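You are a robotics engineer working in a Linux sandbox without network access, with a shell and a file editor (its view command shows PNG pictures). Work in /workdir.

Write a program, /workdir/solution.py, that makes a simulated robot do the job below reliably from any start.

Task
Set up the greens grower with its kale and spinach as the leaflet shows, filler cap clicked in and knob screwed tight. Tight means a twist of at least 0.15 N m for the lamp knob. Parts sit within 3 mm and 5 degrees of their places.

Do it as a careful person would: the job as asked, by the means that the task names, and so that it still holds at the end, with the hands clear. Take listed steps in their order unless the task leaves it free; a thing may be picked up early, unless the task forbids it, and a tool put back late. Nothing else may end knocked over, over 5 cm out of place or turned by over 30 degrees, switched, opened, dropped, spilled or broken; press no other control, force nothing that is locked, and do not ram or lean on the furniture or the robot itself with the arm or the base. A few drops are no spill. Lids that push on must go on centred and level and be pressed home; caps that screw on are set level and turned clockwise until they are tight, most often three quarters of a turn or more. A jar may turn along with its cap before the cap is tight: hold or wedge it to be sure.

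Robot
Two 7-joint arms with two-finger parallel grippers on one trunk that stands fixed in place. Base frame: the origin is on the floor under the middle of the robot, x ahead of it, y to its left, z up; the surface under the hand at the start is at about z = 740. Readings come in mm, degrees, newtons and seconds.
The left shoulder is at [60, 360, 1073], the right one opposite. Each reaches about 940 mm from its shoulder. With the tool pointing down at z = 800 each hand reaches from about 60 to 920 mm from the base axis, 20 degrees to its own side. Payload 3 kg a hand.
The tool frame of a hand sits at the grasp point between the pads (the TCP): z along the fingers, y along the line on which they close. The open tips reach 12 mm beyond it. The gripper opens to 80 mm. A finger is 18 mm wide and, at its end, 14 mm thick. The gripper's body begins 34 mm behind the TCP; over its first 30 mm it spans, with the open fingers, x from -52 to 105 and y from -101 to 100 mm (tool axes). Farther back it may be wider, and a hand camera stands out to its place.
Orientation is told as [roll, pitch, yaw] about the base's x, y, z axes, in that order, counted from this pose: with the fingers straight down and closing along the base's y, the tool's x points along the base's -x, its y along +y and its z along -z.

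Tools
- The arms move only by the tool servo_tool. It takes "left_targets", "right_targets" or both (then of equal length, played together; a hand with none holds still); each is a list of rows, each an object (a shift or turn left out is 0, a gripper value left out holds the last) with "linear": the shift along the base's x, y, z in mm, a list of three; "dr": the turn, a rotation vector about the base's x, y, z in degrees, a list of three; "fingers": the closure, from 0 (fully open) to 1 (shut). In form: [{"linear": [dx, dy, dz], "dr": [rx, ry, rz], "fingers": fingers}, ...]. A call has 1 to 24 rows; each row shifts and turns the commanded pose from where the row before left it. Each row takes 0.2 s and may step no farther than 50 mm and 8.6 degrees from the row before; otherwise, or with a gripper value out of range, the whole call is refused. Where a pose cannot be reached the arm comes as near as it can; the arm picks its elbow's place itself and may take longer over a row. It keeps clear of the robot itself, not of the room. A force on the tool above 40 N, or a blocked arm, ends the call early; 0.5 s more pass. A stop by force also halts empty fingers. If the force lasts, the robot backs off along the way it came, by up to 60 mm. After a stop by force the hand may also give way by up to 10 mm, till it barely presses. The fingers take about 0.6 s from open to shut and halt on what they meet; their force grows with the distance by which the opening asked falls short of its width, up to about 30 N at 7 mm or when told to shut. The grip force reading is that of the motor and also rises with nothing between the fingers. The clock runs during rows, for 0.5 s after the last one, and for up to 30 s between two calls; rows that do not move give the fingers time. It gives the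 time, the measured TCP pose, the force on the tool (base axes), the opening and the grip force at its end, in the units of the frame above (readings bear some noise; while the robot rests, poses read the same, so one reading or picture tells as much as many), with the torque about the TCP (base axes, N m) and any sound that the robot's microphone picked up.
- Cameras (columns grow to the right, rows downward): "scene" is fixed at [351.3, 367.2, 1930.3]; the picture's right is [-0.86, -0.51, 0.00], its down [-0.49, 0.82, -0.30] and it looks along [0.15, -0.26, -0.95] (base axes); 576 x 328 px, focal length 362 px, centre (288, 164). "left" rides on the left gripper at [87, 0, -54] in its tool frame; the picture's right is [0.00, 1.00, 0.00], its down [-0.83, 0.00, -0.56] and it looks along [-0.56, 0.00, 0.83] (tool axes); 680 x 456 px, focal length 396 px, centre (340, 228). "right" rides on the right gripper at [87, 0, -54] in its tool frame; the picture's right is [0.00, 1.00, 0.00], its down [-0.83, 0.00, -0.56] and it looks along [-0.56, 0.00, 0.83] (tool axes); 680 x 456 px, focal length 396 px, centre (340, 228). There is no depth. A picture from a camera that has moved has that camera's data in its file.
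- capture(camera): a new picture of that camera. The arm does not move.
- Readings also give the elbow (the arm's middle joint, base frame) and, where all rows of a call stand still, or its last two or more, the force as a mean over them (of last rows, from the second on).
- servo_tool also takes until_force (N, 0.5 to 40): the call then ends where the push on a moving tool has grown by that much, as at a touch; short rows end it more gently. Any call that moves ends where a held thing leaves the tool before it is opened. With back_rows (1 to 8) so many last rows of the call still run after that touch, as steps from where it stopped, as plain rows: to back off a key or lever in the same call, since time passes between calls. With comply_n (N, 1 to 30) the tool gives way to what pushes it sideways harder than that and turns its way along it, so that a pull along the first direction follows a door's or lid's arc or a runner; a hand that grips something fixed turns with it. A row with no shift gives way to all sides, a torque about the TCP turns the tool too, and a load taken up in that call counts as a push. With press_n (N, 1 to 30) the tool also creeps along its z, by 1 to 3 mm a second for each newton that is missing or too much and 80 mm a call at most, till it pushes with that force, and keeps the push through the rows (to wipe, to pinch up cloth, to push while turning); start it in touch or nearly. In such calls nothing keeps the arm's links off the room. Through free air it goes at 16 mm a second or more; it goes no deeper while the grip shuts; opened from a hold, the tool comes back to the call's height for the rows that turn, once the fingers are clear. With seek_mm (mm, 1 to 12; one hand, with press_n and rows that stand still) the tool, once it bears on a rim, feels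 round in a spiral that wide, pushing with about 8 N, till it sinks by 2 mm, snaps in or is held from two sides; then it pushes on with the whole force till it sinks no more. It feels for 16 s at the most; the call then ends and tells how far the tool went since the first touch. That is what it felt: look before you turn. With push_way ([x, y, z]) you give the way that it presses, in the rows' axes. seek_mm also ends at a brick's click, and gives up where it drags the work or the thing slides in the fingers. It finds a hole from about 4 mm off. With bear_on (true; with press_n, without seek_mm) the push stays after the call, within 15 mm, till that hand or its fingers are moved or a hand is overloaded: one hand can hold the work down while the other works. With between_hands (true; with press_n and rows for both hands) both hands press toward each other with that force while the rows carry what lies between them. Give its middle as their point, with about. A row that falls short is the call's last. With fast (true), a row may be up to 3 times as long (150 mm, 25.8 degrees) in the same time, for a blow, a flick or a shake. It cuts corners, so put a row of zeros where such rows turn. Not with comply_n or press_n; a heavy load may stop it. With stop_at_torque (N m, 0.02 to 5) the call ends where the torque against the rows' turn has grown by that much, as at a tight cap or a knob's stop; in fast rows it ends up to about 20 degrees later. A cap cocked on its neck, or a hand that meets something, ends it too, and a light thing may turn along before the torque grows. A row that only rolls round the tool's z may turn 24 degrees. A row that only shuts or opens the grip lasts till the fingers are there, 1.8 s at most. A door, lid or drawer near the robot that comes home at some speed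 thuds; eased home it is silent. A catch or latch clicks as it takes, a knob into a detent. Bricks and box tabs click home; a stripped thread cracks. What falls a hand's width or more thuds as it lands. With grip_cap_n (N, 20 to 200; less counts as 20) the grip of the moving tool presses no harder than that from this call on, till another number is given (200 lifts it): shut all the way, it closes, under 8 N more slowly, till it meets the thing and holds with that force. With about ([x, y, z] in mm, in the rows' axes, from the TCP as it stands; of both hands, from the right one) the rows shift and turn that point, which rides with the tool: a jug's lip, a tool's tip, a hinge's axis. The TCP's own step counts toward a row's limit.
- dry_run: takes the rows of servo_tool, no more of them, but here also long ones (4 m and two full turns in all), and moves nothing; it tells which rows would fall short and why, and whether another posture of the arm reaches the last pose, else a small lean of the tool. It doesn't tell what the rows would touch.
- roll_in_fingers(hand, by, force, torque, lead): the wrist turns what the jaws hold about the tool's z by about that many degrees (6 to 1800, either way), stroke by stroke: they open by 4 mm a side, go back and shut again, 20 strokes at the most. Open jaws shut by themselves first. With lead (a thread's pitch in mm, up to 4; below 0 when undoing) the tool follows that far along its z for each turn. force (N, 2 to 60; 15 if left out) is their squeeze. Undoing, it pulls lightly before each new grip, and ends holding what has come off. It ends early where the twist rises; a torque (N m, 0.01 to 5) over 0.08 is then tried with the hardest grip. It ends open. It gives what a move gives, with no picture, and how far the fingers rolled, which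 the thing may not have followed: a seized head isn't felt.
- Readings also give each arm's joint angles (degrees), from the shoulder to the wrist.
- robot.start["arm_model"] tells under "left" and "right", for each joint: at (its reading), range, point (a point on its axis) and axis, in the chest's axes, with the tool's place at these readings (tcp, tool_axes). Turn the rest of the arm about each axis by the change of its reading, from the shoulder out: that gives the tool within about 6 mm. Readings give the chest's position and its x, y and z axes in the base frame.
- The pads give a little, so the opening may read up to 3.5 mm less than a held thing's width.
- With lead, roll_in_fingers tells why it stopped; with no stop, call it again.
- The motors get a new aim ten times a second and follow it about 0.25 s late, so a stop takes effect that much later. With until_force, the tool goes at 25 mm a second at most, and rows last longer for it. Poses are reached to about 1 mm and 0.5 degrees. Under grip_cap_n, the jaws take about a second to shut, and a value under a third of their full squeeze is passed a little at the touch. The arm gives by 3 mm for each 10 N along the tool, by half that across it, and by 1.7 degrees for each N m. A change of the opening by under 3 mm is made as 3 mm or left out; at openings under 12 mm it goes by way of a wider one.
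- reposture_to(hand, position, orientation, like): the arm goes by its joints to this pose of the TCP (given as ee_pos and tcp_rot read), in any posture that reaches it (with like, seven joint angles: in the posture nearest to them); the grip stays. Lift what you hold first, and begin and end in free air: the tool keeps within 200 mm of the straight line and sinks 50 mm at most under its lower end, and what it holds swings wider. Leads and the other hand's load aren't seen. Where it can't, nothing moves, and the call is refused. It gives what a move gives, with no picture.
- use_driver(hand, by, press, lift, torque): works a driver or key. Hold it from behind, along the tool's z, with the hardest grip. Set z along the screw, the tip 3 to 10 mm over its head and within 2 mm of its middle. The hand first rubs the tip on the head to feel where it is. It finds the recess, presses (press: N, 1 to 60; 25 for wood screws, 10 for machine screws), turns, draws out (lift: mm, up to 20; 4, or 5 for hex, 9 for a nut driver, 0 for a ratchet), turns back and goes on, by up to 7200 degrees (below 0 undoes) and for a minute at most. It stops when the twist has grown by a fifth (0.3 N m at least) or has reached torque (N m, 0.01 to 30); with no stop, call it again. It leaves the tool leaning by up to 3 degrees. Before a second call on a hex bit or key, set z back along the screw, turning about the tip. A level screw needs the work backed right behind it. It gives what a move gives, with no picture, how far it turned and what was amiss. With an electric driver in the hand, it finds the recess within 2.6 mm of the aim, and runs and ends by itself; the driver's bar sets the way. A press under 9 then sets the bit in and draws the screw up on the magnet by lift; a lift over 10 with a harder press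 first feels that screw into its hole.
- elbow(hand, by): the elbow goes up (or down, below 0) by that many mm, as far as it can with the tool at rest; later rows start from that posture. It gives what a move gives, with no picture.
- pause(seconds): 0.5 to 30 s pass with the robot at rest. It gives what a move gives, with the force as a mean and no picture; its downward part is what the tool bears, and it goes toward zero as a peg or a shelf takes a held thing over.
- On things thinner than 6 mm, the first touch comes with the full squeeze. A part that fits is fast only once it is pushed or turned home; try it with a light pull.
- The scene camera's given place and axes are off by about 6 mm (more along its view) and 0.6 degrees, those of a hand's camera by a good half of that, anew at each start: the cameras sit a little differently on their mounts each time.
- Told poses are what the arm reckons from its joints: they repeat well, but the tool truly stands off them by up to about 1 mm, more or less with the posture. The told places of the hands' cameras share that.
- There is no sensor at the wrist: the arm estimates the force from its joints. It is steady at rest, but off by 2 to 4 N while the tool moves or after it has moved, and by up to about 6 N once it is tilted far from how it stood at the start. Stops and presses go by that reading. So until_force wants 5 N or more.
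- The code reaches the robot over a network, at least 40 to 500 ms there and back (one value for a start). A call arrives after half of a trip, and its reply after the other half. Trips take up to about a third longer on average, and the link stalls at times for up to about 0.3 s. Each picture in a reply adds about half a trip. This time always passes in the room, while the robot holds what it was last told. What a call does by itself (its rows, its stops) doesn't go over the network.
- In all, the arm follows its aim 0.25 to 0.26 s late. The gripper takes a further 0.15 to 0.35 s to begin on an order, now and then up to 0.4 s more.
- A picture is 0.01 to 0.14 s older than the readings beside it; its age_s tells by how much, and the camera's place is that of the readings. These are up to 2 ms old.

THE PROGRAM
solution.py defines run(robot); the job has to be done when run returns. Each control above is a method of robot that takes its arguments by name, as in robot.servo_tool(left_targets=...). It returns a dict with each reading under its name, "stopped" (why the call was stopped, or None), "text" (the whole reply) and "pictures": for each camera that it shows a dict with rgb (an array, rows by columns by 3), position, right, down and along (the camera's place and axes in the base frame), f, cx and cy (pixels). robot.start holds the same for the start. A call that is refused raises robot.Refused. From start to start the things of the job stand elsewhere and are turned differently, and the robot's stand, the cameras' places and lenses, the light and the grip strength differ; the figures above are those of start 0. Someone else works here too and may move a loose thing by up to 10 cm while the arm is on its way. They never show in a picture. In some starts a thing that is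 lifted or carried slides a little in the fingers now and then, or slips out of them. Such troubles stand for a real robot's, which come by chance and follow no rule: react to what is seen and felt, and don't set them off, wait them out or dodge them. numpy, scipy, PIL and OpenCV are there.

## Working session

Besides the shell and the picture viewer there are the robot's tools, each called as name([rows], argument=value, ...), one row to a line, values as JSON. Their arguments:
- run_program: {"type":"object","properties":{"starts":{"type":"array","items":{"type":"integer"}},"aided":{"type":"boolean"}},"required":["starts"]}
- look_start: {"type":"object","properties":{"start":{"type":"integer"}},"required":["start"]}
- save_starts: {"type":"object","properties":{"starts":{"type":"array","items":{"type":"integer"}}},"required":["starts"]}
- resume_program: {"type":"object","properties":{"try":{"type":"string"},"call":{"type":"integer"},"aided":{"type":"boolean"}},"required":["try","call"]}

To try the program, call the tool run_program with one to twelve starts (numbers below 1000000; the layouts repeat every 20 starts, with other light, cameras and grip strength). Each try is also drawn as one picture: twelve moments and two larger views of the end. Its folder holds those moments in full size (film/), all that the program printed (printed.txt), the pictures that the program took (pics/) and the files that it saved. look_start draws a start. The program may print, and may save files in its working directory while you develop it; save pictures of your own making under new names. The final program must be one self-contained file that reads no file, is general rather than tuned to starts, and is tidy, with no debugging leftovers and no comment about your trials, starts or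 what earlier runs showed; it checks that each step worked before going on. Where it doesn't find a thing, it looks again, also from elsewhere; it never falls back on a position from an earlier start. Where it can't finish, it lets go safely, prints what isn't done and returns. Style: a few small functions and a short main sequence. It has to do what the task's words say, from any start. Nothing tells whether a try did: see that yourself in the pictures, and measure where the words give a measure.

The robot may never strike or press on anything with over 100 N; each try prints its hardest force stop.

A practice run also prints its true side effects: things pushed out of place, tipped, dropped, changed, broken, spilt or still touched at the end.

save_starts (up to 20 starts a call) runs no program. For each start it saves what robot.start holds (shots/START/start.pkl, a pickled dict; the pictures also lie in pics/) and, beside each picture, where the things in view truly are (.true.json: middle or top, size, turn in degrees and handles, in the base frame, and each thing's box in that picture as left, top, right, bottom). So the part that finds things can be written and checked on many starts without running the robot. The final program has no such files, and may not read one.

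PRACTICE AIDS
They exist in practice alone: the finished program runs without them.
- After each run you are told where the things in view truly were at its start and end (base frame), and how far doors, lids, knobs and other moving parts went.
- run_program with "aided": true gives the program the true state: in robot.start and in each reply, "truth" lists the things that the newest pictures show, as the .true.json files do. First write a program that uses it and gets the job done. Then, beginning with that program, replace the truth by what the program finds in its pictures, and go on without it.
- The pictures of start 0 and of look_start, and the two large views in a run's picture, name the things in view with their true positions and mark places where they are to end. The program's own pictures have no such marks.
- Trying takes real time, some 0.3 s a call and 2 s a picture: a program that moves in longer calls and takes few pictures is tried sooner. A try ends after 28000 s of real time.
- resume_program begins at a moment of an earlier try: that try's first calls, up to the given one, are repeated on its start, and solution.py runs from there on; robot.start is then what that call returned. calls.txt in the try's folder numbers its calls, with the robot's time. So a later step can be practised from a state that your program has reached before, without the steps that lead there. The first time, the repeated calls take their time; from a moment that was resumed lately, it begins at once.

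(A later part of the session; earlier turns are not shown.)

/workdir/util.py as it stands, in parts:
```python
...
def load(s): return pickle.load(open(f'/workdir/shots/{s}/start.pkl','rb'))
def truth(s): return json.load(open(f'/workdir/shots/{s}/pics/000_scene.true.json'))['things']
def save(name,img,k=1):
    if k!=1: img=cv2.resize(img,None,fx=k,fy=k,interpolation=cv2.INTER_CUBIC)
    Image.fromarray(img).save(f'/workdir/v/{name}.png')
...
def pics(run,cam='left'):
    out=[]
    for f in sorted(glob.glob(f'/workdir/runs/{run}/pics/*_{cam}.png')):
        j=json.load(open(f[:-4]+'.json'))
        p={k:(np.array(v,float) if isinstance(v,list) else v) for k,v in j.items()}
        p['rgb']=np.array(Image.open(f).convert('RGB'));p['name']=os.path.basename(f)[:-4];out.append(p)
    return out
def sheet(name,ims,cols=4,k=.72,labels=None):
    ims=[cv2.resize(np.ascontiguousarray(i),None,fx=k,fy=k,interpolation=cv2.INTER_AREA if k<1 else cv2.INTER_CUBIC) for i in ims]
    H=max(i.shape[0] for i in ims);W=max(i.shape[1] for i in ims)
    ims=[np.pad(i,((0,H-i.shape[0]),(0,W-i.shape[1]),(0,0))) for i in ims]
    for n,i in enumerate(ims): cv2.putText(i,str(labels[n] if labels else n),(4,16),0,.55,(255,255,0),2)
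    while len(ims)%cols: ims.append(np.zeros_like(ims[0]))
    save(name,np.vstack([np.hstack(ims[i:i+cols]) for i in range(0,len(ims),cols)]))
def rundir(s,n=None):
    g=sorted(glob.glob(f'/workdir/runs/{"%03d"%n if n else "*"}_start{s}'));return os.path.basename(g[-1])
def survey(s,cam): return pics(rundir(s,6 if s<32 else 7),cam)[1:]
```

View /workdir/v/b.png

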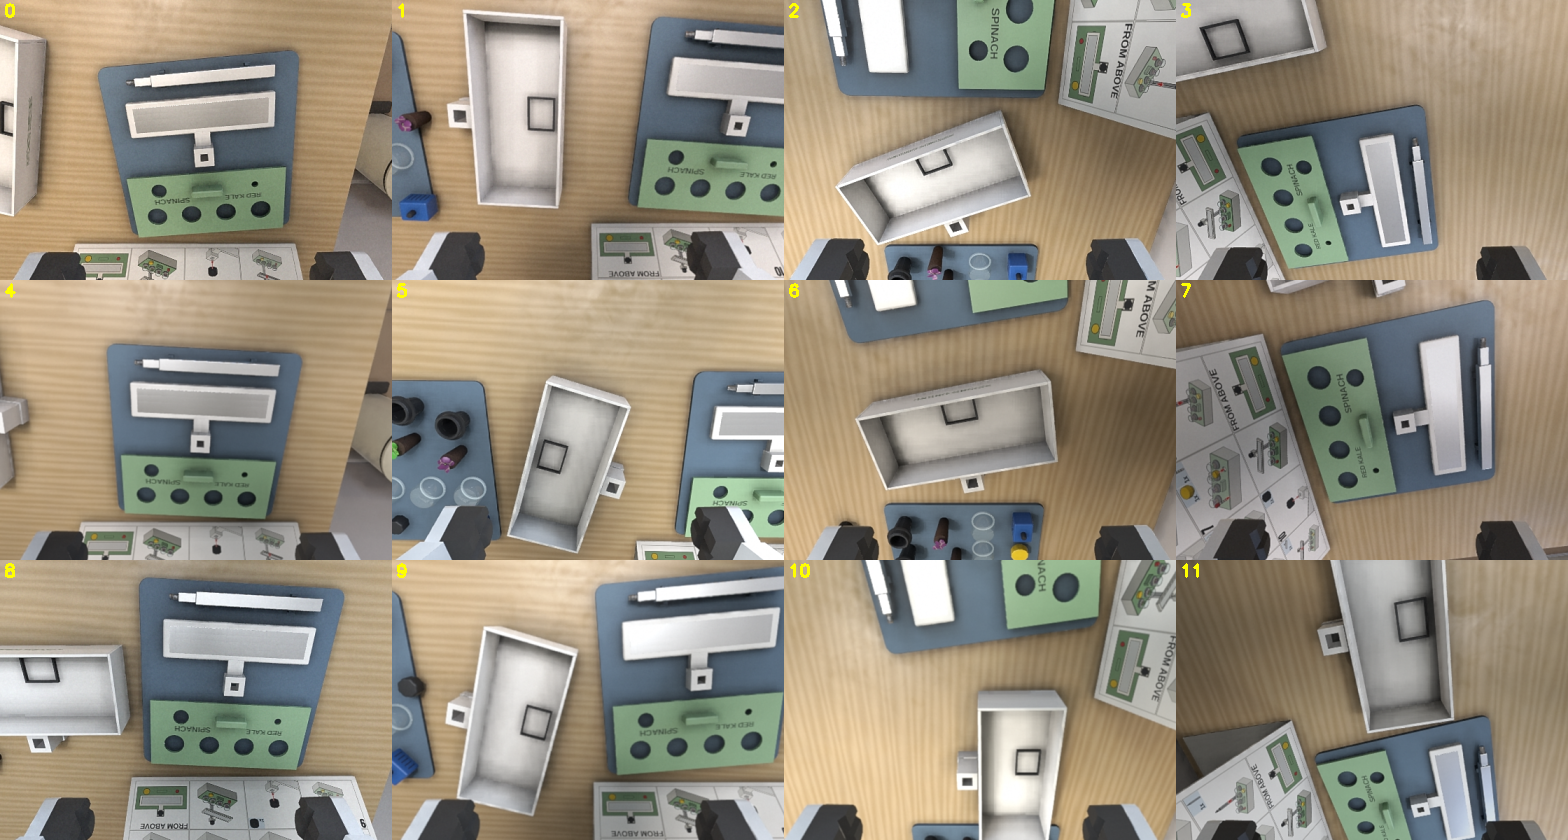

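```bash
mkdir -p /workdir/src; cd /workdir; cat > src/1_geometry.py <<'EOF'
"""Assembles the greens grower as its leaflet shows.

Poses are 4x4 matrices; lengths are in mm and angles in degrees.
"""
import itertools
from dataclasses import dataclass, field

import cv2
import numpy as np
from scipy.spatial import ConvexHull
from scipy.spatial.transform import Rotation

TABLE, MAT = 740.0, 748.0
UP = np.array([0.0, 0.0, 1.0])


# ---------------------------------------------------------------- poses

def pose(x=0.0, y=0.0, z=0.0, roll=0.0, pitch=0.0, yaw=0.0):
    T = np.eye(4)
    T[:3, :3] = Rotation.from_euler("xyz", [roll, pitch, yaw], degrees=True).as_matrix()
    T[:3, 3] = x, y, z
    return T


def motion(step):
    """The pose of a shift and a rotation vector, six numbers in all."""
    T = np.eye(4)
    T[:3, :3] = Rotation.from_rotvec(step[3:], degrees=True).as_matrix()
    T[:3, 3] = step[:3]
    return T


def inv(T):
    return np.linalg.inv(T)


def apply(T, points):
    return np.asarray(points, float) @ T[:3, :3].T + T[:3, 3]


def shifted(T, shift):
    T = T.copy()
    T[:3, 3] += shift
    return T


def turn_between(A, B):
    """The rotation vector, in base axes, that takes A to B."""
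    return Rotation.from_matrix(B[:3, :3] @ A[:3, :3].T).as_rotvec(degrees=True)


def length(v):
    return np.linalg.norm(v, axis=-1)


def heading(v):
    return np.degrees(np.arctan2(v[1], v[0]))


def tilt(T):
    return np.degrees(np.arccos(np.clip(T[2, 2], -1, 1)))


# ---------------------------------------------------------------- shapes

class Solid:
    """A convex body."""

    def __init__(self, corners):
        self.corners = np.array(corners, float)
        self.planes = np.unique(ConvexHull(self.corners).equations.round(5), axis=0)

    def distance(self, points):
        """How far points lie outside (at least); below zero inside."""
        return (points @ self.planes[:, :3].T + self.planes[:, 3]).max(-1)

    def cuts(self, eye, points, grow, beyond=1.0):
        """Which lines of sight pass through the body, if it is grown by so much."""
        gap = -(self.planes[:, :3] @ eye + self.planes[:, 3] - grow)
        rate = (points - eye) @ self.planes[:, :3].T
        at = gap / np.where(abs(rate) < 1e-9, 1e-9, rate)
        enter = np.where(rate < 0, at, 0).max(1)
        return enter < np.minimum(np.where(rate >= 0, at, np.inf).min(1), beyond)


def box(xs, ys, zs):
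    return Solid(list(itertools.product(xs, ys, zs)))


def circle(r, z, x=0.0, y=0.0, sides=36):
    a = np.arange(sides) * 2 * np.pi / sides
    return np.c_[x + r * np.cos(a), y + r * np.sin(a), np.full(sides, z)]


def oblong(width, depth, z, x=0.0, y=0.0):
    return np.array([[x + a * width / 2, y + b * depth / 2, z]
                     for a, b in ((-1, -1), (1, -1), (1, 1), (-1, 1))])


def lathe(*profile):
    return Solid(np.vstack([circle(r, z) for r, z in profile]))


def grid_in(low, high, step):
    axes = [np.arange(a + (b - a) % step / 2, b + 1e-6, step) for a, b in zip(low, high)]
    return np.stack(np.meshgrid(*axes, indexing="ij"), -1).reshape(-1, len(axes))
EOF
cat > ov.py <<'EOF'
exec(open('/workdir/src/1_geometry.py').read())
from util import *
def finger(g,s):
    return [box((-9,9),(s*g/2,s*(g/2+14)),(-8,12)),Solid([(x*a,s*(g/2+y),z) for a in(-1,1) for x,y,z in ((10,2,-8),(10,17,-8),(14,14,-34),(14,42,-34))])]
st=pickle.load(open('runs/007_start37/start.pkl','rb'))
ims=[]
for h in('left','right'):
    p=st['pictures'][h];T=pose(*st[h+'_ee_pos'],*st[h+'_tcp_rot'])@np.diag([-1,1,-1,1.])
    C=np.eye(4);C[:3,:3]=np.array([p['right'],p['down'],p['along']]).T;C[:3,3]=p['position']
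    im=cv2.resize(p['rgb'],None,fx=2,fy=2,interpolation=cv2.INTER_CUBIC)
    for s in(-1,1):
        for b in finger(80,s):
            Y=apply(inv(C)@T,b.corners);u=(Y[:,:2]/Y[:,2:]*p['f']+[p['cx'],p['cy']])*2
            cv2.polylines(im,[cv2.convexHull(u.astype(np.int32))],True,(255,0,0),1)
    ims.append(im[600:])
save('a',np.vstack(ims))
EOF
python3 ov.py; python3 -c "
from util import *
P=pics('003_start0','right');print([p['name'] for p in P]);P2=pics('003_start0','left');print([p['name'] for p in P2])
sheet('b',[p['rgb'] for p in P[1:]+P2[13:]],4,.6)"
```

```text
['000_right']
['000_left', '003_left', '006_left', '008_left', '010_left', '013_left', '015_left', '018_left', '020_left', '022_left', '025_left', '027_left', '029_left', '033_left', '035_left', '038_left', '040_left', '043_left', '045_left', '047_left', '050_left', '052_left', '055_left', '058_left', '060_left', '063_left', '065_left', '068_left', '070_left', '075_left', '078_left', '080_left', '082_left', '085_left', '087_left']
```

View /workdir/v/a.png

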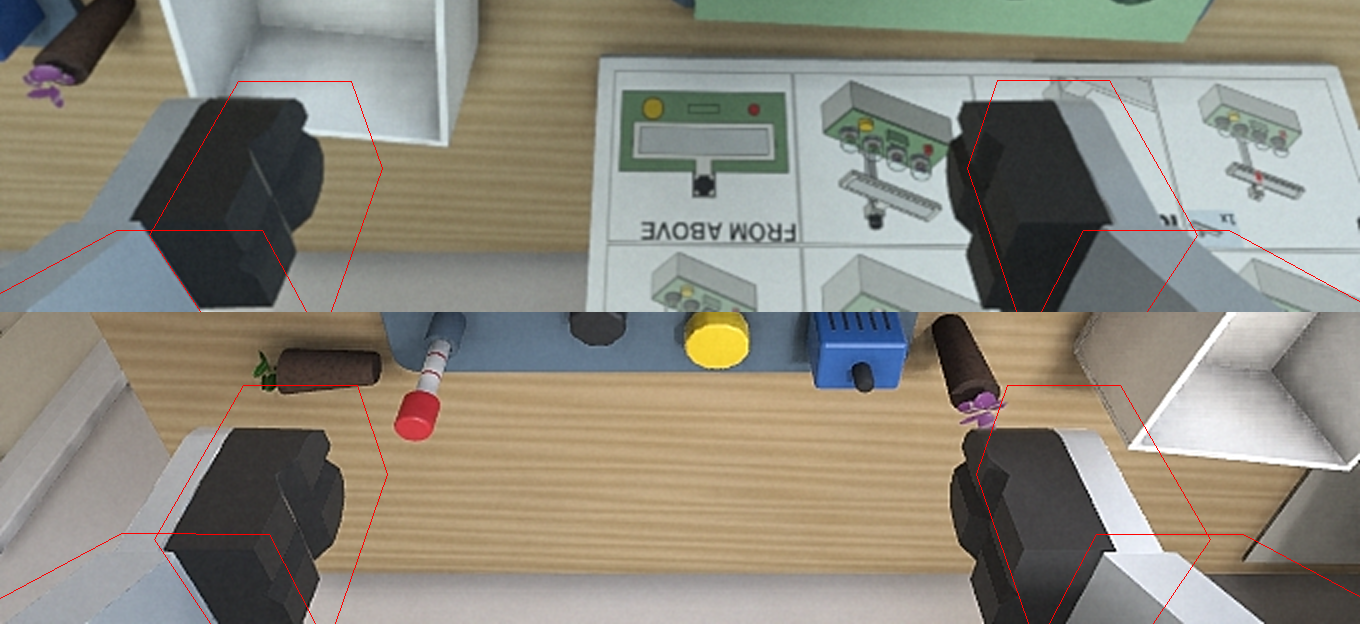

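View /workdir/v/b.png

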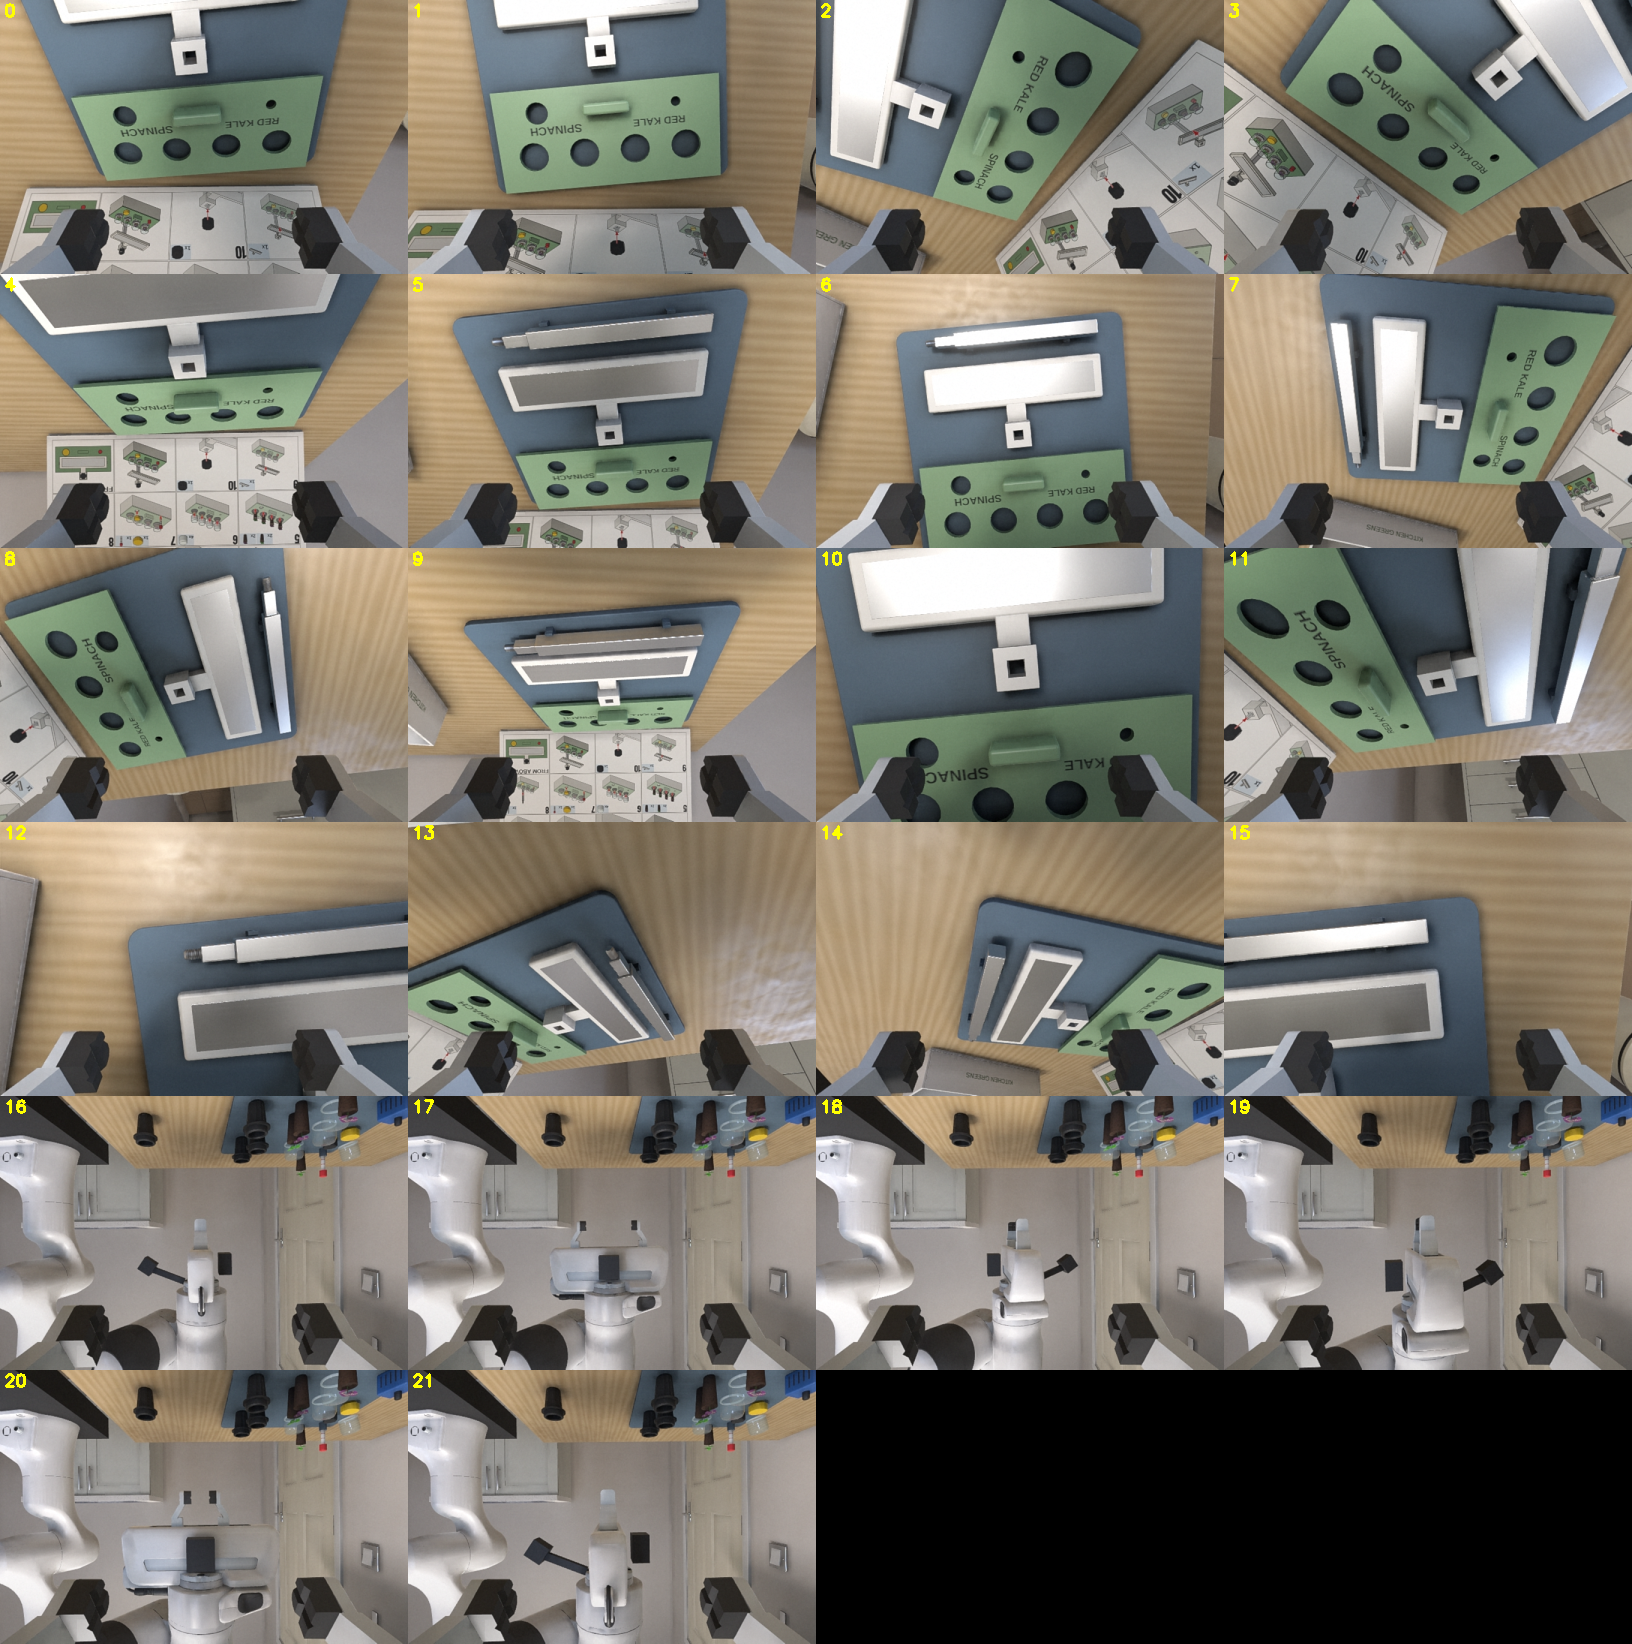

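```bash
cd /workdir; cat > src/2_parts.py <<'EOF'


BRIGHT, DARK = np.array([0.5, 0.5, 0.7]), np.array([-0.58, -0.58, -0.58])


@dataclass(eq=False)
class Shape:
    """What a kind of part looks like, in its own frame, with z up as it is to stand."""
    name: str
    colour: str
    solids: list
    tone: np.ndarray = None                      # how its outline stands out in RGB, if it does
    marks: list = field(default_factory=list)    # (level loop, tone of its inside)
    turns: int = 0                               # its symmetry about z; 0 if it is round
    leans: tuple = (0,)                          # the tilts at which it can rest
    bulk: list = None                            # the bodies that show its colour

    def __post_init__(self):
        self.bulk = self.bulk or self.solids
        self.corners = np.vstack([s.corners for s in self.solids])
        low, high = self.corners.min(0), self.corners.max(0)
        self.middle, self.size = (low + high) / 2, length(high - low)
        cloud = grid_in(low, high, 4)
        self.cloud = np.vstack([self.corners, cloud[abs(self.distance(cloud) + 2) <= 2]])

    def distance(self, points):
        return np.min([s.distance(points) for s in self.solids], axis=0)


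def ring(outer, inner, z):
    """A flat ring as a chain of small bodies."""
    rims = np.stack([circle(r, z + dz, sides=12) for r in (outer + .5, inner) for dz in (-3, 3)], 1)
    return [Solid(np.vstack([a, b])) for a, b in zip(rims, np.roll(rims, 1, 0))]


BASKET_HOLES = [(x, 18) for x in (-90, -30, 30, 90)]
GAUGE_HOLE, FILLER_HOLE = (-80, -33), (80, -33)
PUMP_FRAME, SOCKET = (0, -25), (0, 78)

TANK = Shape(
    "tank", "white", turns=1,
    solids=[box((-130, 130), (-60, 60), (0, 4)), box((-16, 16), (60, 94), (0, 62))]
    + [box((-130, 130), (56 * s, 60 * s), (0, 70)) for s in (-1, 1)]
    + [box((126 * s, 130 * s), (-60, 60), (0, 70)) for s in (-1, 1)],
    bulk=[box((-130, 130), (-60, 60), (50, 70)), box((-16, 16), (60, 94), (50, 62))],
    marks=[(oblong(260, 120, 70), BRIGHT), (oblong(252, 112, 70), -BRIGHT),
           (oblong(16.8, 16.8, 62, *SOCKET), DARK), (oblong(32, 32, 62, *SOCKET), BRIGHT)])
DECK = Shape(
    "deck", "green", turns=1,
    solids=[box((-130, 130), (-60, 60), (-4, 0)), box((-125, 125), (-55, 55), (-12, -4)),
            box((-25, 25), (-40, -28), (0, 22))],
    bulk=[box((-130, 130), (-60, 60), (-5, 0))],
    marks=[(oblong(260, 120, 0), np.array([0, 0.7, -0.7]))]
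    + [(circle(r, 0, *xy), np.array([-0.3, -0.95, 0.1]))
       for r, xy in [(17.1, xy) for xy in BASKET_HOLES] + [(5.4, GAUGE_HOLE), (12.7, FILLER_HOLE)]])
LAMP = Shape(
    "lamp", "white", turns=1, tone=np.array([0.8, 0.55, 0.2]),
    solids=[box((-15, 15), (-15, 15), (0, 24)), box((-12, 12), (-36, -15), (0, 12)),
            box((-110, 110), (-90, -36), (1, 11))],
    marks=[(oblong(11.9, 11.9, 24), DARK)])
POST = Shape(
    "post", "white", turns=4, leans=(90,), tone=np.array([0.8, 0.55, 0.2]),
    solids=[box((-8, 8), (-8, 8), (0, 170)), box((-5.5, 5.5), (-5.5, 5.5), (170, 193)),
            lathe((3, 193), (3, 205))])
PUMP = Shape(
    "pump", "blue", turns=2, tone=np.array([-0.8, -0.6, 0.1]),
    solids=[Solid([(a * x, b * y, z) for a in (-1, 1) for b in (-1, 1) for x, y, z in (
        (22, 16, 1), (21, 17, 1), (21, 16, 0), (22, 16, 33), (21, 17, 33), (21, 16, 34))]),
        lathe((4.2, 34), (4.2, 46))])
BASKET = Shape(
    "basket", "dark", leans=(0, 102), tone=DARK,
    solids=[lathe((12, 0), (13.2, 2), (16.6, 40)), lathe((22, 40), (22, 43)), lathe((18, 43), (18, 52))])
PLUG = Shape("plug", "dark", leans=(0, 86), tone=DARK, solids=[lathe((9.3, 0), (12.6, 50))])
DOME = Shape(
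    "dome", "ring", solids=[lathe((22, 0), (22, 22), (16, 33), (6, 38))], bulk=ring(22, 18.85, 3),
    marks=[(circle(22, 3), BRIGHT), (circle(18.85, 3), -BRIGHT)])
GAUGE = Shape(
    "gauge", "red", leans=(0, 86), tone=np.array([0.4, -0.7, -0.6]),
    solids=[lathe((9, 56), (9, 72)), lathe((4.8, 0), (4.8, 56))], bulk=[lathe((9, 56), (9, 72))])
CAP = Shape(
    "filler cap", "yellow", tone=np.array([0.5, 0.3, -0.8]),
    solids=[lathe((16.9, 7.3), (16.9, 20)), lathe((11.8, 0), (11.8, 7.3))])
KNOB = Shape("knob", "dark", tone=DARK, solids=[lathe((14.7, 0), (14.7, 19.5))])


@dataclass(eq=False)
class Thing:
    shape: Shape
    pose: np.ndarray
    support: float = 0.0     # the share of its edges that the pictures bore out

    @property
    def middle(self):
        return apply(self.pose, self.shape.middle)
EOF
sed -i 's/leans=(0, 102)/leans=(0, 78)/' src/2_parts.py
cat > src/3_vision.py <<'EOF'


# ---------------------------------------------------------------- pictures

def fingers(gap):
    """The two fingers in the tool frame."""
    tip = ((9, 0, 12), (9, 14, 12), (10, 0, -8), (10, 16, -8))
    shank = ((10, 2, -8), (10, 16, -8), (14, 14, -34), (14, 42, -34))
    return [Solid([(a * x, side * (gap / 2 + y), z) for a in (-1, 1) for x, y, z in part])
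            for side in (-1, 1) for part in (tip, shank)]


class View:
    """A picture of a hand's camera; mount is that camera's correction, shared by all its views."""

    def __init__(self, picture, mount, tool, gap):
        self.rgb = picture["rgb"].astype(np.float32)
        axes = np.array([picture["right"], picture["down"], picture["along"]], float).T
        self.told = np.eye(4)
        self.told[:3, :3] = Rotation.from_matrix(axes).as_matrix()
        self.told[:3, 3] = picture["position"]
        self.f, self.centre = picture["f"], np.array([picture["cx"], picture["cy"]]) - 0.5
        self.mount, self.tool, self.fingers = mount, tool, fingers(gap)
        self.colours = None

    @property
    def camera(self):
        return self.told @ motion(self.mount)

    def project(self, points):
        local = apply(inv(self.camera), points)
        return local[..., :2] / np.maximum(local[..., 2:], 1) * self.f + self.centre

    def frames(self, pixels, margin=4):
        return ((pixels > margin) & (pixels < np.array(self.rgb.shape[1::-1]) - 1 - margin)).all(-1)

    def sample(self, image, pixels, kind=cv2.INTER_LINEAR):
        pixels = pixels.astype(np.float32)
        return cv2.remap(image, pixels[..., 0], pixels[..., 1], kind, borderMode=cv2.BORDER_REPLICATE)

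    def clear(self):
        """1 where the picture shows the room and not the fingers."""
        covered = np.zeros(self.rgb.shape[:2], np.uint8)
        for finger in self.fingers:
            outline = self.project(apply(self.tool, finger.corners)).astype(np.int32)
            cv2.fillConvexPoly(covered, cv2.convexHull(outline), 1)
        return 1 - cv2.dilate(covered, np.ones((45, 45), np.uint8)).astype(np.float32)

    def colour(self, name):
        """How much each pixel has that colour, from 0 to 1."""
        self.colours = self.colours or classify(self.rgb)
        return self.colours[name]


def ramp(value, zero, one):
    return np.clip((value - zero) / (one - zero), 0, 1)


def classify(rgb):
    """Maps of the parts' colours, with the wooden table as the reference for light and cast."""
    some = rgb[::4, ::4].reshape(-1, 3)
    wood = some[(some[:, 0] > some[:, 1]) & (some[:, 1] > 1.12 * some[:, 2]) & (some[:, 0] > 100)]
    gain = np.array([190, 165, 130]) / np.median(wood, 0) if len(wood) > 0.05 * len(some) else np.ones(3)
    r, g, b = cv2.split(np.log(cv2.GaussianBlur(rgb, (0, 0), 0.7) * gain.astype(np.float32) + 8))
    warm, cool, light = r - g, b - g, np.maximum(np.maximum(r, g), b) - np.log(198.0).item()
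    disc = cv2.getStructuringElement(cv2.MORPH_ELLIPSE, (9, 9))
    return {
        "white": ramp(b - r, -0.26, -0.16) * ramp(b - r, 0.3, 0.18) * ramp(abs(warm + cool), 0.3, 0.2)
        * ramp(light, -0.9, -0.7),
        "green": ramp(warm, -0.05, -0.15) * ramp(cool, -0.05, -0.15),
        "purple": ramp(warm, 0.15, 0.3) * ramp(cool, 0.05, 0.2),
        "blue": ramp(b - r, 0.7, 0.95),
        "yellow": ramp(cool, -0.55, -0.8) * ramp(warm, -0.1, 0.0),
        "red": ramp(warm, 0.6, 0.85) * ramp(b - r, -0.45, -0.65),
        "dark": ramp(light, -0.5, -0.7) * ramp(b - r, 0.33, 0.2),
        "ring": ramp(cv2.morphologyEx(b, cv2.MORPH_TOPHAT, disc), 0.03, 0.13) * ramp(light, -0.7, -0.4),
    }


# ---------------------------------------------------------------- measuring a part by its edges

def spread(loop, view):
    """Points along a closed loop, a few pixels apart, and their outward normals in the picture."""
    pixels = view.project(loop)
    sides = np.roll(pixels, -1, 0) - pixels
    ends = np.cumsum(length(sides))
    count = int(np.clip(ends[-1] / 3, 8, 120))
    at = (np.arange(count) + 0.5) * ends[-1] / count
    side = np.searchsorted(ends, at)
    left = ((ends[side] - at) / length(sides[side]))[:, None]
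    sense = np.sign(cv2.contourArea(pixels.astype(np.float32), True))
    normals = sides[side, ::-1] * [sense, -sense] / length(sides[side])[:, None]
    return loop[side] * left + np.roll(loop, -1, 0)[side] * (1 - left), normals


def visible_edges(thing, view, others):
    """The thing's edges that nothing hides: points, normals in the picture and tones."""
    shape, eye = thing.shape, view.camera[:3, 3]
    own_eye, own = apply(inv(thing.pose), eye), inv(thing.pose)
    loops = [(apply(thing.pose, loop), tone, None) for loop, tone in shape.marks if own_eye[2] > loop[0, 2]]
    for solid in shape.solids if shape.tone is not None else ():
        corners = apply(thing.pose, solid.corners)
        hull = cv2.convexHull(view.project(corners).astype(np.float32), returnPoints=False)
        loops.append((corners[hull[:, 0]], shape.tone, solid))
    screens = [(inv(view.tool), s, 2.5) for s in view.fingers]
    screens += [(inv(o.pose), s, 0.5) for o in others if o is not thing and o.shape is not DOME
                and in_line(eye, thing, o) for s in o.shape.solids]
    found = [np.zeros((0, 8))]
    for loop, tone, source in loops:
        points, normals = spread(loop, view)
        keep = view.frames(view.project(points))
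        for solid in shape.solids if shape is not DOME else ():
            if solid is not source:
                grow, beyond = (-0.3, 1.0) if source is None else (0.7, np.inf)
                keep &= ~solid.cuts(own_eye, apply(own, points), grow, beyond)
        found.append(np.c_[points, normals, np.tile(tone, (len(points), 1))][keep])
    found = np.vstack(found)
    for to_local, solid, grow in screens:
        found = found[~solid.cuts(apply(to_local, eye), apply(to_local, found[:, :3]), grow)]
    return found[:, :3], found[:, 3:5], found[:, 5:]


def in_line(eye, thing, other):
    way = (thing.middle - eye) / length(thing.middle - eye)
    return length(np.cross(other.middle - eye, way)) < (thing.shape.size + other.shape.size) / 2


def edge_offsets(view, pixels, normals, tones, reach):
    """How many pixels farther out each edge really lies; NaN where there is none."""
    steps = np.arange(-reach - 1.5, reach + 1.6, 0.5)
    line = pixels[:, None] + normals[:, None] * steps[:, None]
    across = (normals[:, ::-1] * [1, -1])[:, None]
    profile = sum(view.sample(view.rgb, line + k * across, cv2.INTER_CUBIC) for k in (-1, 0, 1)) / 3
    fall = ((profile[:, :-2] - profile[:, 2:]) * tones[:, None]).sum(-1)
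    before, here, after, steps = fall[:, :-2], fall[:, 1:-1], fall[:, 2:], steps[2:-2]
    merit = np.where((here >= before) & (here > after) & (here > 6), here, 0) * np.exp(-(steps / reach) ** 2)
    best = np.arange(len(merit)), merit.argmax(1)
    bend = np.minimum(before[best] - 2 * here[best] + after[best], -1e-6)
    return np.where(merit[best] > 0, steps[best[1]] + (before[best] - after[best]) / bend / 4, np.nan)


def edge_equations(thing, view, others, reach):
    """The edges' offsets and how they change with a motion of the thing and of the camera."""
    points, normals, tones = visible_edges(thing, view, others)
    if not len(points):
        return np.zeros(0), np.zeros((0, 6)), np.zeros((0, 6))
    offsets = edge_offsets(view, view.project(points), normals, tones, reach)
    camera = view.camera
    local = apply(inv(camera), points)
    slope = np.c_[normals, -(normals * local[:, :2]).sum(1) / local[:, 2]] * view.f / local[:, 2:]
    world = slope @ camera[:3, :3].T
    return (offsets, np.c_[world, np.radians(np.cross(points - thing.middle, world))],
            -np.c_[slope, np.radians(np.cross(local, slope))])


def robust_step(offsets, slopes, drift, doubt, scale):
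    """The least-squares step that heeds the prior and passes over stray edges."""
    good = ~np.isnan(offsets)
    offsets, slopes, step = offsets[good], slopes[good], np.zeros(len(doubt))
    for _ in range(5):
        weighted = slopes.T / (1 + ((offsets - slopes @ step) / scale) ** 2)
        step = np.linalg.solve(weighted @ slopes + np.diag(doubt ** -2), weighted @ offsets - drift / doubt ** 2)
    return step


def fit(things, views, doubt, others=(), reaches=(6, 4, 2.5, 2), axes=np.eye(3), calibrate=False):
    """Moves the things till their edges lie on those in the pictures.

    doubt is how far each may be off along and about the given axes. With calibrate, the
    camera's mount is corrected as well.
    """
    count = len(things)
    doubt = np.r_[np.tile(np.array(doubt, float), count), ([5] * 3 + [0.5] * 3) * calibrate]
    drift = np.r_[np.zeros(6 * count), views[0].mount if calibrate else []]
    frame = np.kron(np.eye(2), axes)
    for reach in reaches:
        offsets, slopes, owner = [], [], []
        for (i, thing), view in itertools.product(enumerate(things), views):
            off, by_thing, by_camera = edge_equations(thing, view, others, reach)
            rows = np.zeros((len(off), 6 * count + 6))
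            rows[:, 6 * i:6 * i + 6], rows[:, -6:] = by_thing @ frame, by_camera
            offsets.append(off), slopes.append(rows[:, :len(doubt)]), owner.append(np.full(len(off), i))
        offsets, slopes, owner = np.concatenate(offsets), np.vstack(slopes), np.concatenate(owner)
        step = robust_step(offsets, slopes, drift, doubt, reach / 3)
        drift += step
        hit = abs(offsets - slopes @ step) < 1.2
        for i, thing in enumerate(things):
            middle = thing.middle
            thing.pose = shifted(motion(frame @ step[6 * i:6 * i + 6]) @ shifted(thing.pose, -middle), middle)
            thing.support = hit[owner == i].sum() / max((owner == i).sum(), 15)
        if calibrate:
            views[0].mount += step[-6:]
EOF
cat > dv.py <<'EOF'
import glob as _g,time
for _f in sorted(_g.glob('/workdir/src/[123]*.py')): exec(compile(open(_f).read(),_f,'exec'))
from util import *
DOWN=np.diag([-1.,1,-1,1])
def mkviews(s,cam,P=None,run=None,gap=80):
    run=run or rundir(s,6 if s<32 else 7)
    try: st=pickle.load(open(f'/workdir/runs/{run}/start.pkl','rb'))
    except: st=load(s)
    mount=np.zeros(6)
    T=pose(*st[cam+'_ee_pos'],*st[cam+'_tcp_rot'])@DOWN
    rel=inv(View(st['pictures'][cam],mount,T,80).told)@T
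    out=[]
    for p in P or survey(s,cam):
        v=View(p,mount,None,gap);v.tool=v.told@rel;out.append(v)
    return out
NAMES={'grower tank':TANK,'water pump':PUMP,'planting deck':DECK,'net basket':BASKET,'kale plug':PLUG,'spinach plug':PLUG,'clear dome':DOME,'water gauge':GAUGE,'lamp hood':LAMP,'filler cap':CAP}
def draw(view,things,k=2,others=()):
    im=cv2.resize(view.rgb.astype(np.uint8),None,fx=k,fy=k,interpolation=cv2.INTER_CUBIC)
    for t in things:
        X,n,tn=visible_edges(t,view,others)
        if not len(X): continue
        uv=view.project(X);d=edge_offsets(view,uv,n,tn,2)
        for u,e in zip(uv,d): cv2.circle(im,tuple(np.round(((u+.5)*k-.5)*4).astype(int)),4,(0,255,0) if abs(e)<1.2 else (255,0,0),-1,cv2.LINE_AA,2)
    return im
EOF
python3 - <<'EOF'
from dv import *
ims=[]
for s,c,k in((29,'right',2),(23,'right',1),(36,'left',1),(28,'right',1)):
    v=mkviews(s,c)[k]
    C=classify(v.rgb)
    ims+=[v.rgb.astype(np.uint8),(np.dstack([C['dark'],C['ring'],C['blue']])*255*v.clear()[...,None]).astype(np.uint8),((C['white'][...,None]*[1,1,1]+C['green'][...,None]*[0,1,0]+C['purple'][...,None]*[1,0,1]+C['red'][...,None]*[1,0,0]+C['yellow'][...,None]*[1,1,0]).clip(0,1)*255).astype(np.uint8)]
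sheet('a',ims,3,.75)
EOF
```

```text
(no output)
```

View /workdir/v/a.png

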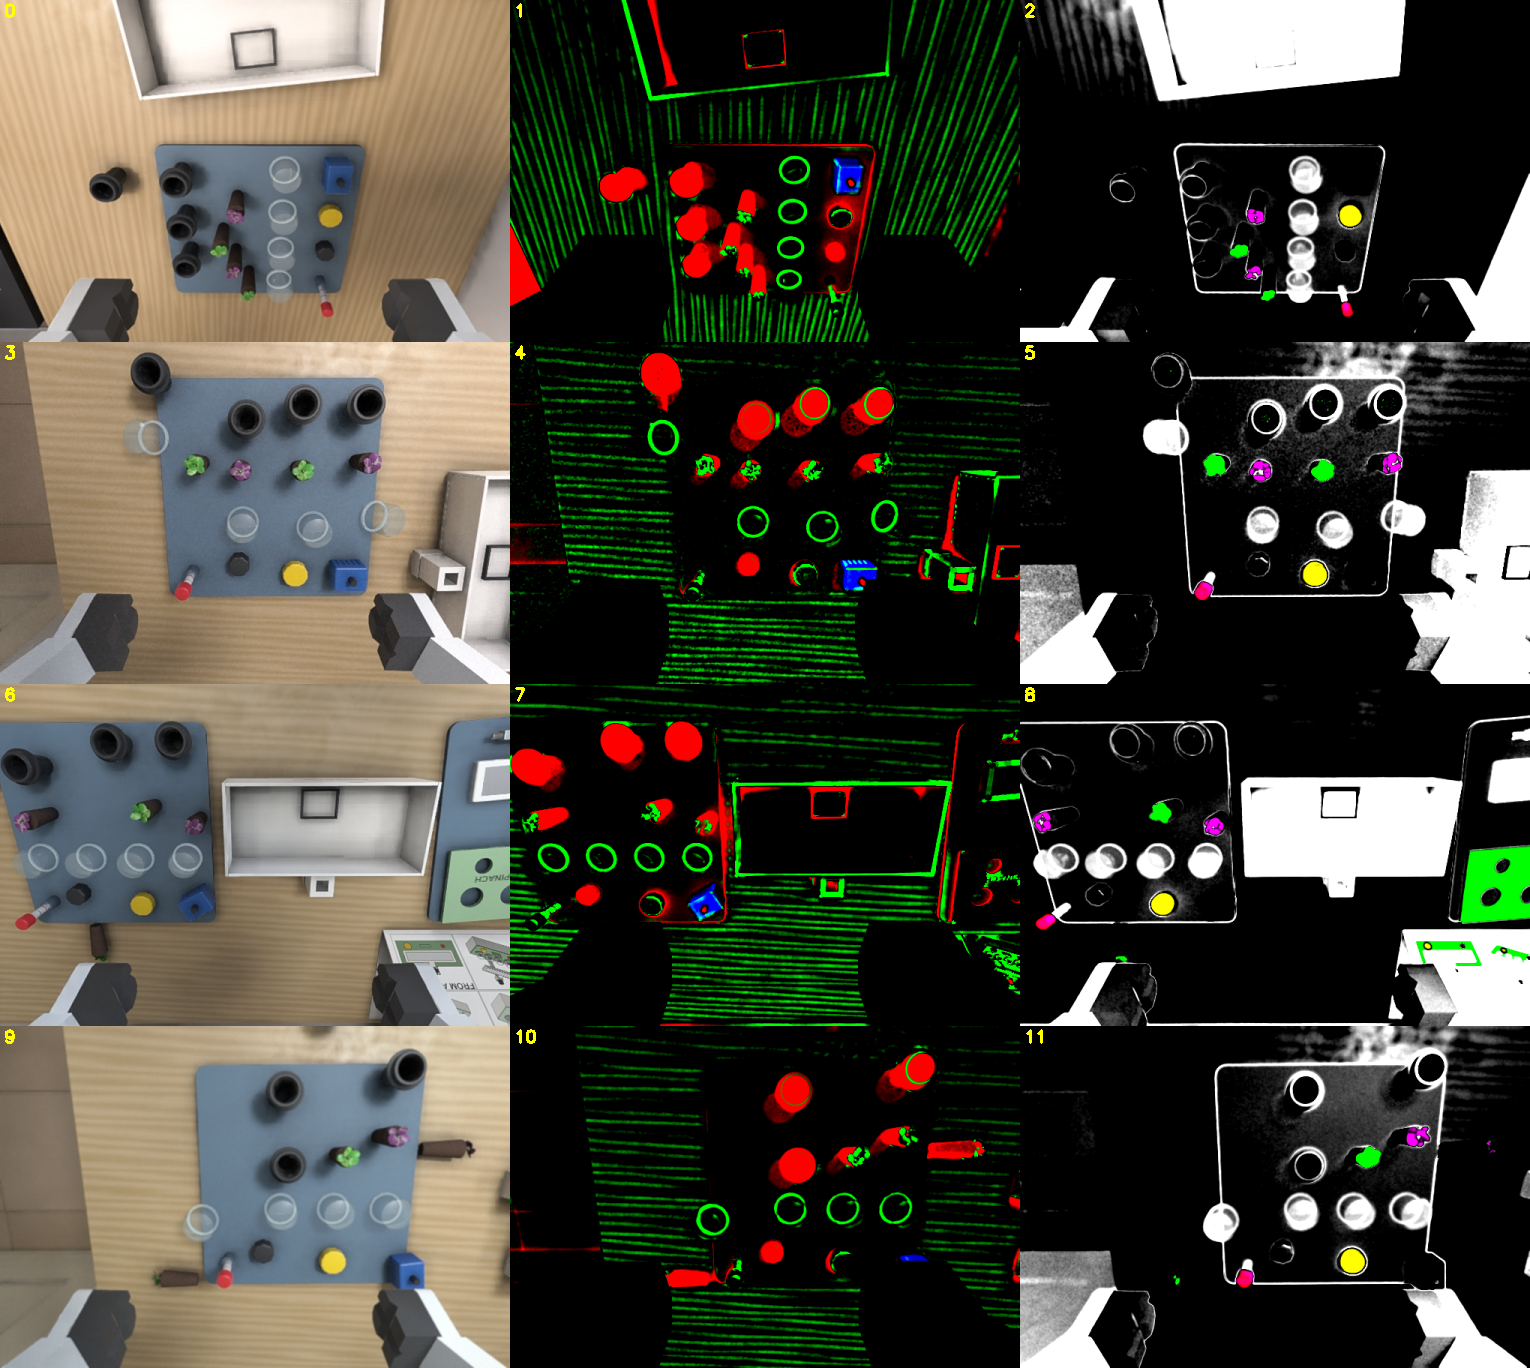

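```bash
cd /workdir; python3 - <<'EOF'
import re
s=open('src/3_vision.py').read()
s=s.replace('"dark": ramp(light, -0.5, -0.7) * ramp(b - r, 0.33, 0.2),','"dark": ramp(light, -0.52, -0.75) * ramp(b - r, 0.27, 0.14),')
s=s.replace('"ring": ramp(cv2.morphologyEx(b, cv2.MORPH_TOPHAT, disc), 0.03, 0.13) * ramp(light, -0.7, -0.4),','"ring": ramp(cv2.morphologyEx(b, cv2.MORPH_TOPHAT, disc), 0.04, 0.14) * ramp(light, -0.7, -0.4)\n        * ramp(b - r, -0.3, -0.2),')
s+='''

# ---------------------------------------------------------------- finding parts on the table

CELL = 3.0
LEVELS = TABLE + np.arange(3, 90, 6)


def colour_volume(views, colour, low, cells):
    """For each level over a patch of the table, the share of the views that show the colour there."""
    votes, seen = np.zeros((2, len(LEVELS), *cells[::-1]), np.float32)
    for view in views:
        clear = view.clear()
        image = np.dstack([view.colour(colour).astype(np.float32) * clear, clear])
        lens = np.array([[view.f, 0, view.centre[0]], [0, view.f, view.centre[1]], [0, 0, 1]])
        for k, z in enumerate(LEVELS):
            plane = np.array([[CELL, 0, low[0]], [0, CELL, low[1]], [0, 0, z], [0, 0, 1]])
            flat = cv2.warpPerspective(image, lens @ inv(view.camera)[:3] @ plane, tuple(map(int, cells)),
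                                       flags=cv2.INTER_LINEAR | cv2.WARP_INVERSE_MAP)
            votes[k] += flat[..., 0]
            seen[k] += flat[..., 1]
    return votes / np.maximum(seen, 1.3)


def resting_poses(shape):
    """The ways the shape can rest, with its middle over the origin."""
    for lean in shape.leans:
        span = 360 if lean else 360 / (shape.turns or 360)
        for yaw in np.arange(0, span, 4 if shape.size > 150 else 15):
            T = pose(pitch=lean, yaw=yaw)
            T = shifted(T, -apply(T, shape.middle))
            yield shifted(T, UP * ((TABLE + MAT) / 2 - apply(T, shape.corners)[:, 2].min()))


def stencil(shape, T, radius):
    """Cells in the posed shape and cells just beside it, as (level, row, column)."""
    heights = apply(T, np.vstack([s.corners for s in shape.bulk]))[:, 2]
    levels = np.flatnonzero((LEVELS >= heights.min()) & (LEVELS <= heights.max()))
    cells = np.random.default_rng(0).integers([levels[0], -radius, -radius],
                                              [levels[-1] + 1, radius + 1, radius + 1], (8000, 3))
    points = apply(inv(T), np.c_[cells[:, :0:-1] * CELL, LEVELS[cells[:, 0]]])
    distance = np.min([s.distance(points) for s in shape.bulk], axis=0)
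    return cells[distance <= 0][:120], cells[(distance > 4) & (distance < 9)][:120]


def guesses(shape, views, area, count):
    """Rough poses at which the shape's colour fills it and stops at its sides, best first."""
    radius = int(shape.size / 2 / CELL) + 3
    low = np.array(area[0], float)
    columns, rows = ((area[1] - low) / CELL).astype(int)
    volume = colour_volume(views, shape.colour, low - radius * CELL, np.array([columns, rows]) + 2 * radius)
    peaks = []
    for T in resting_poses(shape):
        inside, beside = (sum(volume[k, j:j + rows, i:i + columns] for k, j, i in cells + [0, radius, radius])
                          / max(len(cells), 1) for cells in stencil(shape, T, radius))
        score = inside - 0.7 * beside
        for j, i in np.argwhere((score > 0.2) & (score == cv2.dilate(score, np.ones((9, 9))))):
            peaks.append((score[j, i], Thing(shape, shifted(T, [*low + CELL * np.array([i, j]), 0]))))
    best = []
    for _, new in sorted(peaks, key=lambda peak: -peak[0]):
        if len(best) < count and not any(length(new.middle - old.middle) < shape.size / 3
                                         and length(turn_between(new.pose, old.pose)) < 70 for old in best):
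            best.append(new)
    return best


def colour_share(thing, views, colour=None, points=None):
    """How much of the thing, or of the given points on it, shows that colour."""
    if points is None:
        points = np.vstack([0.75 * s.corners + 0.25 * s.corners.mean(0) for s in thing.shape.bulk])
        points = points if thing.shape is not DOME else circle(20.4, 3)
    shown = seen = 0.0
    for view in views:
        pixels = view.project(apply(thing.pose, points))[None]
        clear = view.sample(view.clear(), pixels) * view.frames(pixels)
        shown += (view.sample(view.colour(colour or thing.shape.colour), pixels) * clear).sum()
        seen += clear.sum()
    return shown / max(seen, len(points) / 2)


def overlap(a, b):
    """How deep a reaches into b."""
    if length(a.middle - b.middle) > (a.shape.size + b.shape.size) / 2:
        return -np.inf
    return -b.shape.distance(apply(inv(b.pose) @ a.pose, a.shape.cloud)).min()


def find(wanted, views, area, known=()):
    """The things that the views show in the area; wanted gives the number of each shape."""
    rated = []
    for shape, count in wanted.items():
        for thing in guesses(shape, views, area, (3 * count + 3) * len(shape.leans)):
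            wobble = 1 if shape.size > 150 else 8
            fit([thing], views, (8, 8, 4, wobble, wobble, 10), known, reaches=(8, 6, 4, 3, 2))
            rated.append((thing.support * colour_share(thing, views), thing))
    found = []
    for merit, thing in sorted(rated, key=lambda pair: -pair[0]):
        thing.merit = merit
        room = sum(t.shape is thing.shape for t in found) < wanted[thing.shape]
        if merit > 0.3 and room and all(max(overlap(thing, t), overlap(t, thing)) < 3 or
                                        (thing.shape is not t.shape and DOME in (thing.shape, t.shape) and overlap(thing, t) < 6)
                                        for t in [*found, *known]):
            found.append(thing)
    find.rated = rated
    return found
'''
open('src/3_vision.py','w').write(s)
EOF
cat > t1.py <<'EOF'
from dv import *
import sys
SM={BASKET:4,PLUG:4,DOME:4,PUMP:1,GAUGE:1,CAP:1,KNOB:1}
def one(s):
    t0=time.time();V=mkviews(s,'right')
    F=find(SM,V,((280,-540),(920,150)))
    t1=time.time()-t0
    out=[];err=[]
    for t in truth(s%20):
        sh=NAMES.get(t['name'])
        if sh not in SM: continue
        c=[f for f in F if f.shape is sh];f=min(c,key=lambda f:length(f.middle-t['centre'])) if c else None
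        if f is None or length(f.middle-t['centre'])>9 or abs(tilt(f.pose)-t['tilt'])>9: out.append(('MISS',t['name'],t['centre'],t['tilt'],f and (f.middle.round(),round(tilt(f.pose)))))
    rej=[(m,t) for m,t in find.rated if t not in F and all(length(t.middle-f.middle)>25 for f in F)]
    riv=[(m-f.merit,t.shape.name,f.shape.name) for m,t in find.rated if t not in F for f in F if length(t.middle-f.middle)<25 and (t.shape is not f.shape or t.pose[:3,2]@f.pose[:3,2]<.8)]
    print(s,len(F),'%.1fs'%t1,{sh.name[:4]:round(float(min([f.merit for f in F if f.shape is sh] or [0])),2) for sh in SM},'false',max([(round(float(m),2),t.shape.name) for m,t in rej] or [0]),'rival %.2f %s %s'%max(riv),out,flush=True)
    return V,F
if __name__=='__main__':
    for s in map(int,sys.argv[1:]): V,F=one(s)
    sheet('a',[draw(v,F,2,F) for v in V],2,.7)
EOF
python3 t1.py 20 23 27 37
```

```text
20 16 2.8s {'bask': 0.58, 'plug': 0.36, 'dome': 0.45, 'pump': 0.32, 'gaug': 0.52, 'fill': 0.59, 'knob': 0.65} false (0.31, 'plug') rival -0.08 knob basket [('MISS', 'water pump', [762.0, -115.0, 771.0], 0, (array([ 766., -120.,  774.]), 9)), ('MISS', 'net basket', [564.0, -215.0, 774.0], 0, (array([ 566., -216.,  775.]), 11))]
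23 14 2.9s {'bask': 0.59, 'plug': 0.46, 'dome': 0.34, 'pump': 0.0, 'gaug': 0.5, 'fill': 0.65, 'knob': 0.61} false (0.3, 'pump') rival -0.11 plug basket [('MISS', 'water pump', [813.0, -82.0, 771.0], 0, None), ('MISS', 'kale plug', [667.0, -226.0, 773.0], 0, (array([ 661., -279.,  766.]), 1))]
27 15 2.8s {'bask': 0.7, 'plug': 0.49, 'dome': 0.86, 'pump': 0.0, 'gaug': 0.59, 'fill': 0.83, 'knob': 0.85} false (0.31, 'plug') rival -0.14 plug basket [('MISS', 'water pump', [775.0, -76.0, 767.0], 16, None)]
37 14 2.7s {'bask': 0.49, 'plug': 0.4, 'dome': 0.35, 'pump': 0.31, 'gaug': 0.45, 'fill': 0.46, 'knob': 0.44} false (0.34, 'plug') rival -0.01 plug basket [('MISS', 'water pump', [763.0, -82.0, 771.0], 0, (array([767., -87., 775.]), 11)), ('MISS', 'kale plug', [639.0, -197.0, 773.0], 0, (array([ 605., -145.,  777.]), 1)), ('MISS', 'net basket', [527.0, -162.0, 774.0], 0, (array([ 528., -166.,  778.]), 17)), ('MISS', 'kale plug', [774.0, -24.0, 765.0], 0, (array([ 605., -145.,  777.]), 1)), ('MISS', 'clear dome', [691.0, -154.0, 767.0], 0, (array([ 696., -160.,  772.]), 2)), ('MISS', 'net basket', [543.0, -226.0, 774.0], 0, (array([ 528., -166.,  778.]), 17)), ('MISS', 'spinach plug', [799.0, -369.0, 751.0], 86, (array([ 802., -373.,  759.]), 89)), ('MISS', 'clear dome', [691.0, -226.0, 767.0], 0, (array([ 696., -231.,  773.]), 3)), ('MISS', 'net basket', [481.0, -356.0, 758.0], 78, (array([ 528., -166.,  778.]), 17)), ('MISS', 'water gauge', [763.0, -298.0, 784.0], 0, (array([ 764., -301.,  795.]), 2))]
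```

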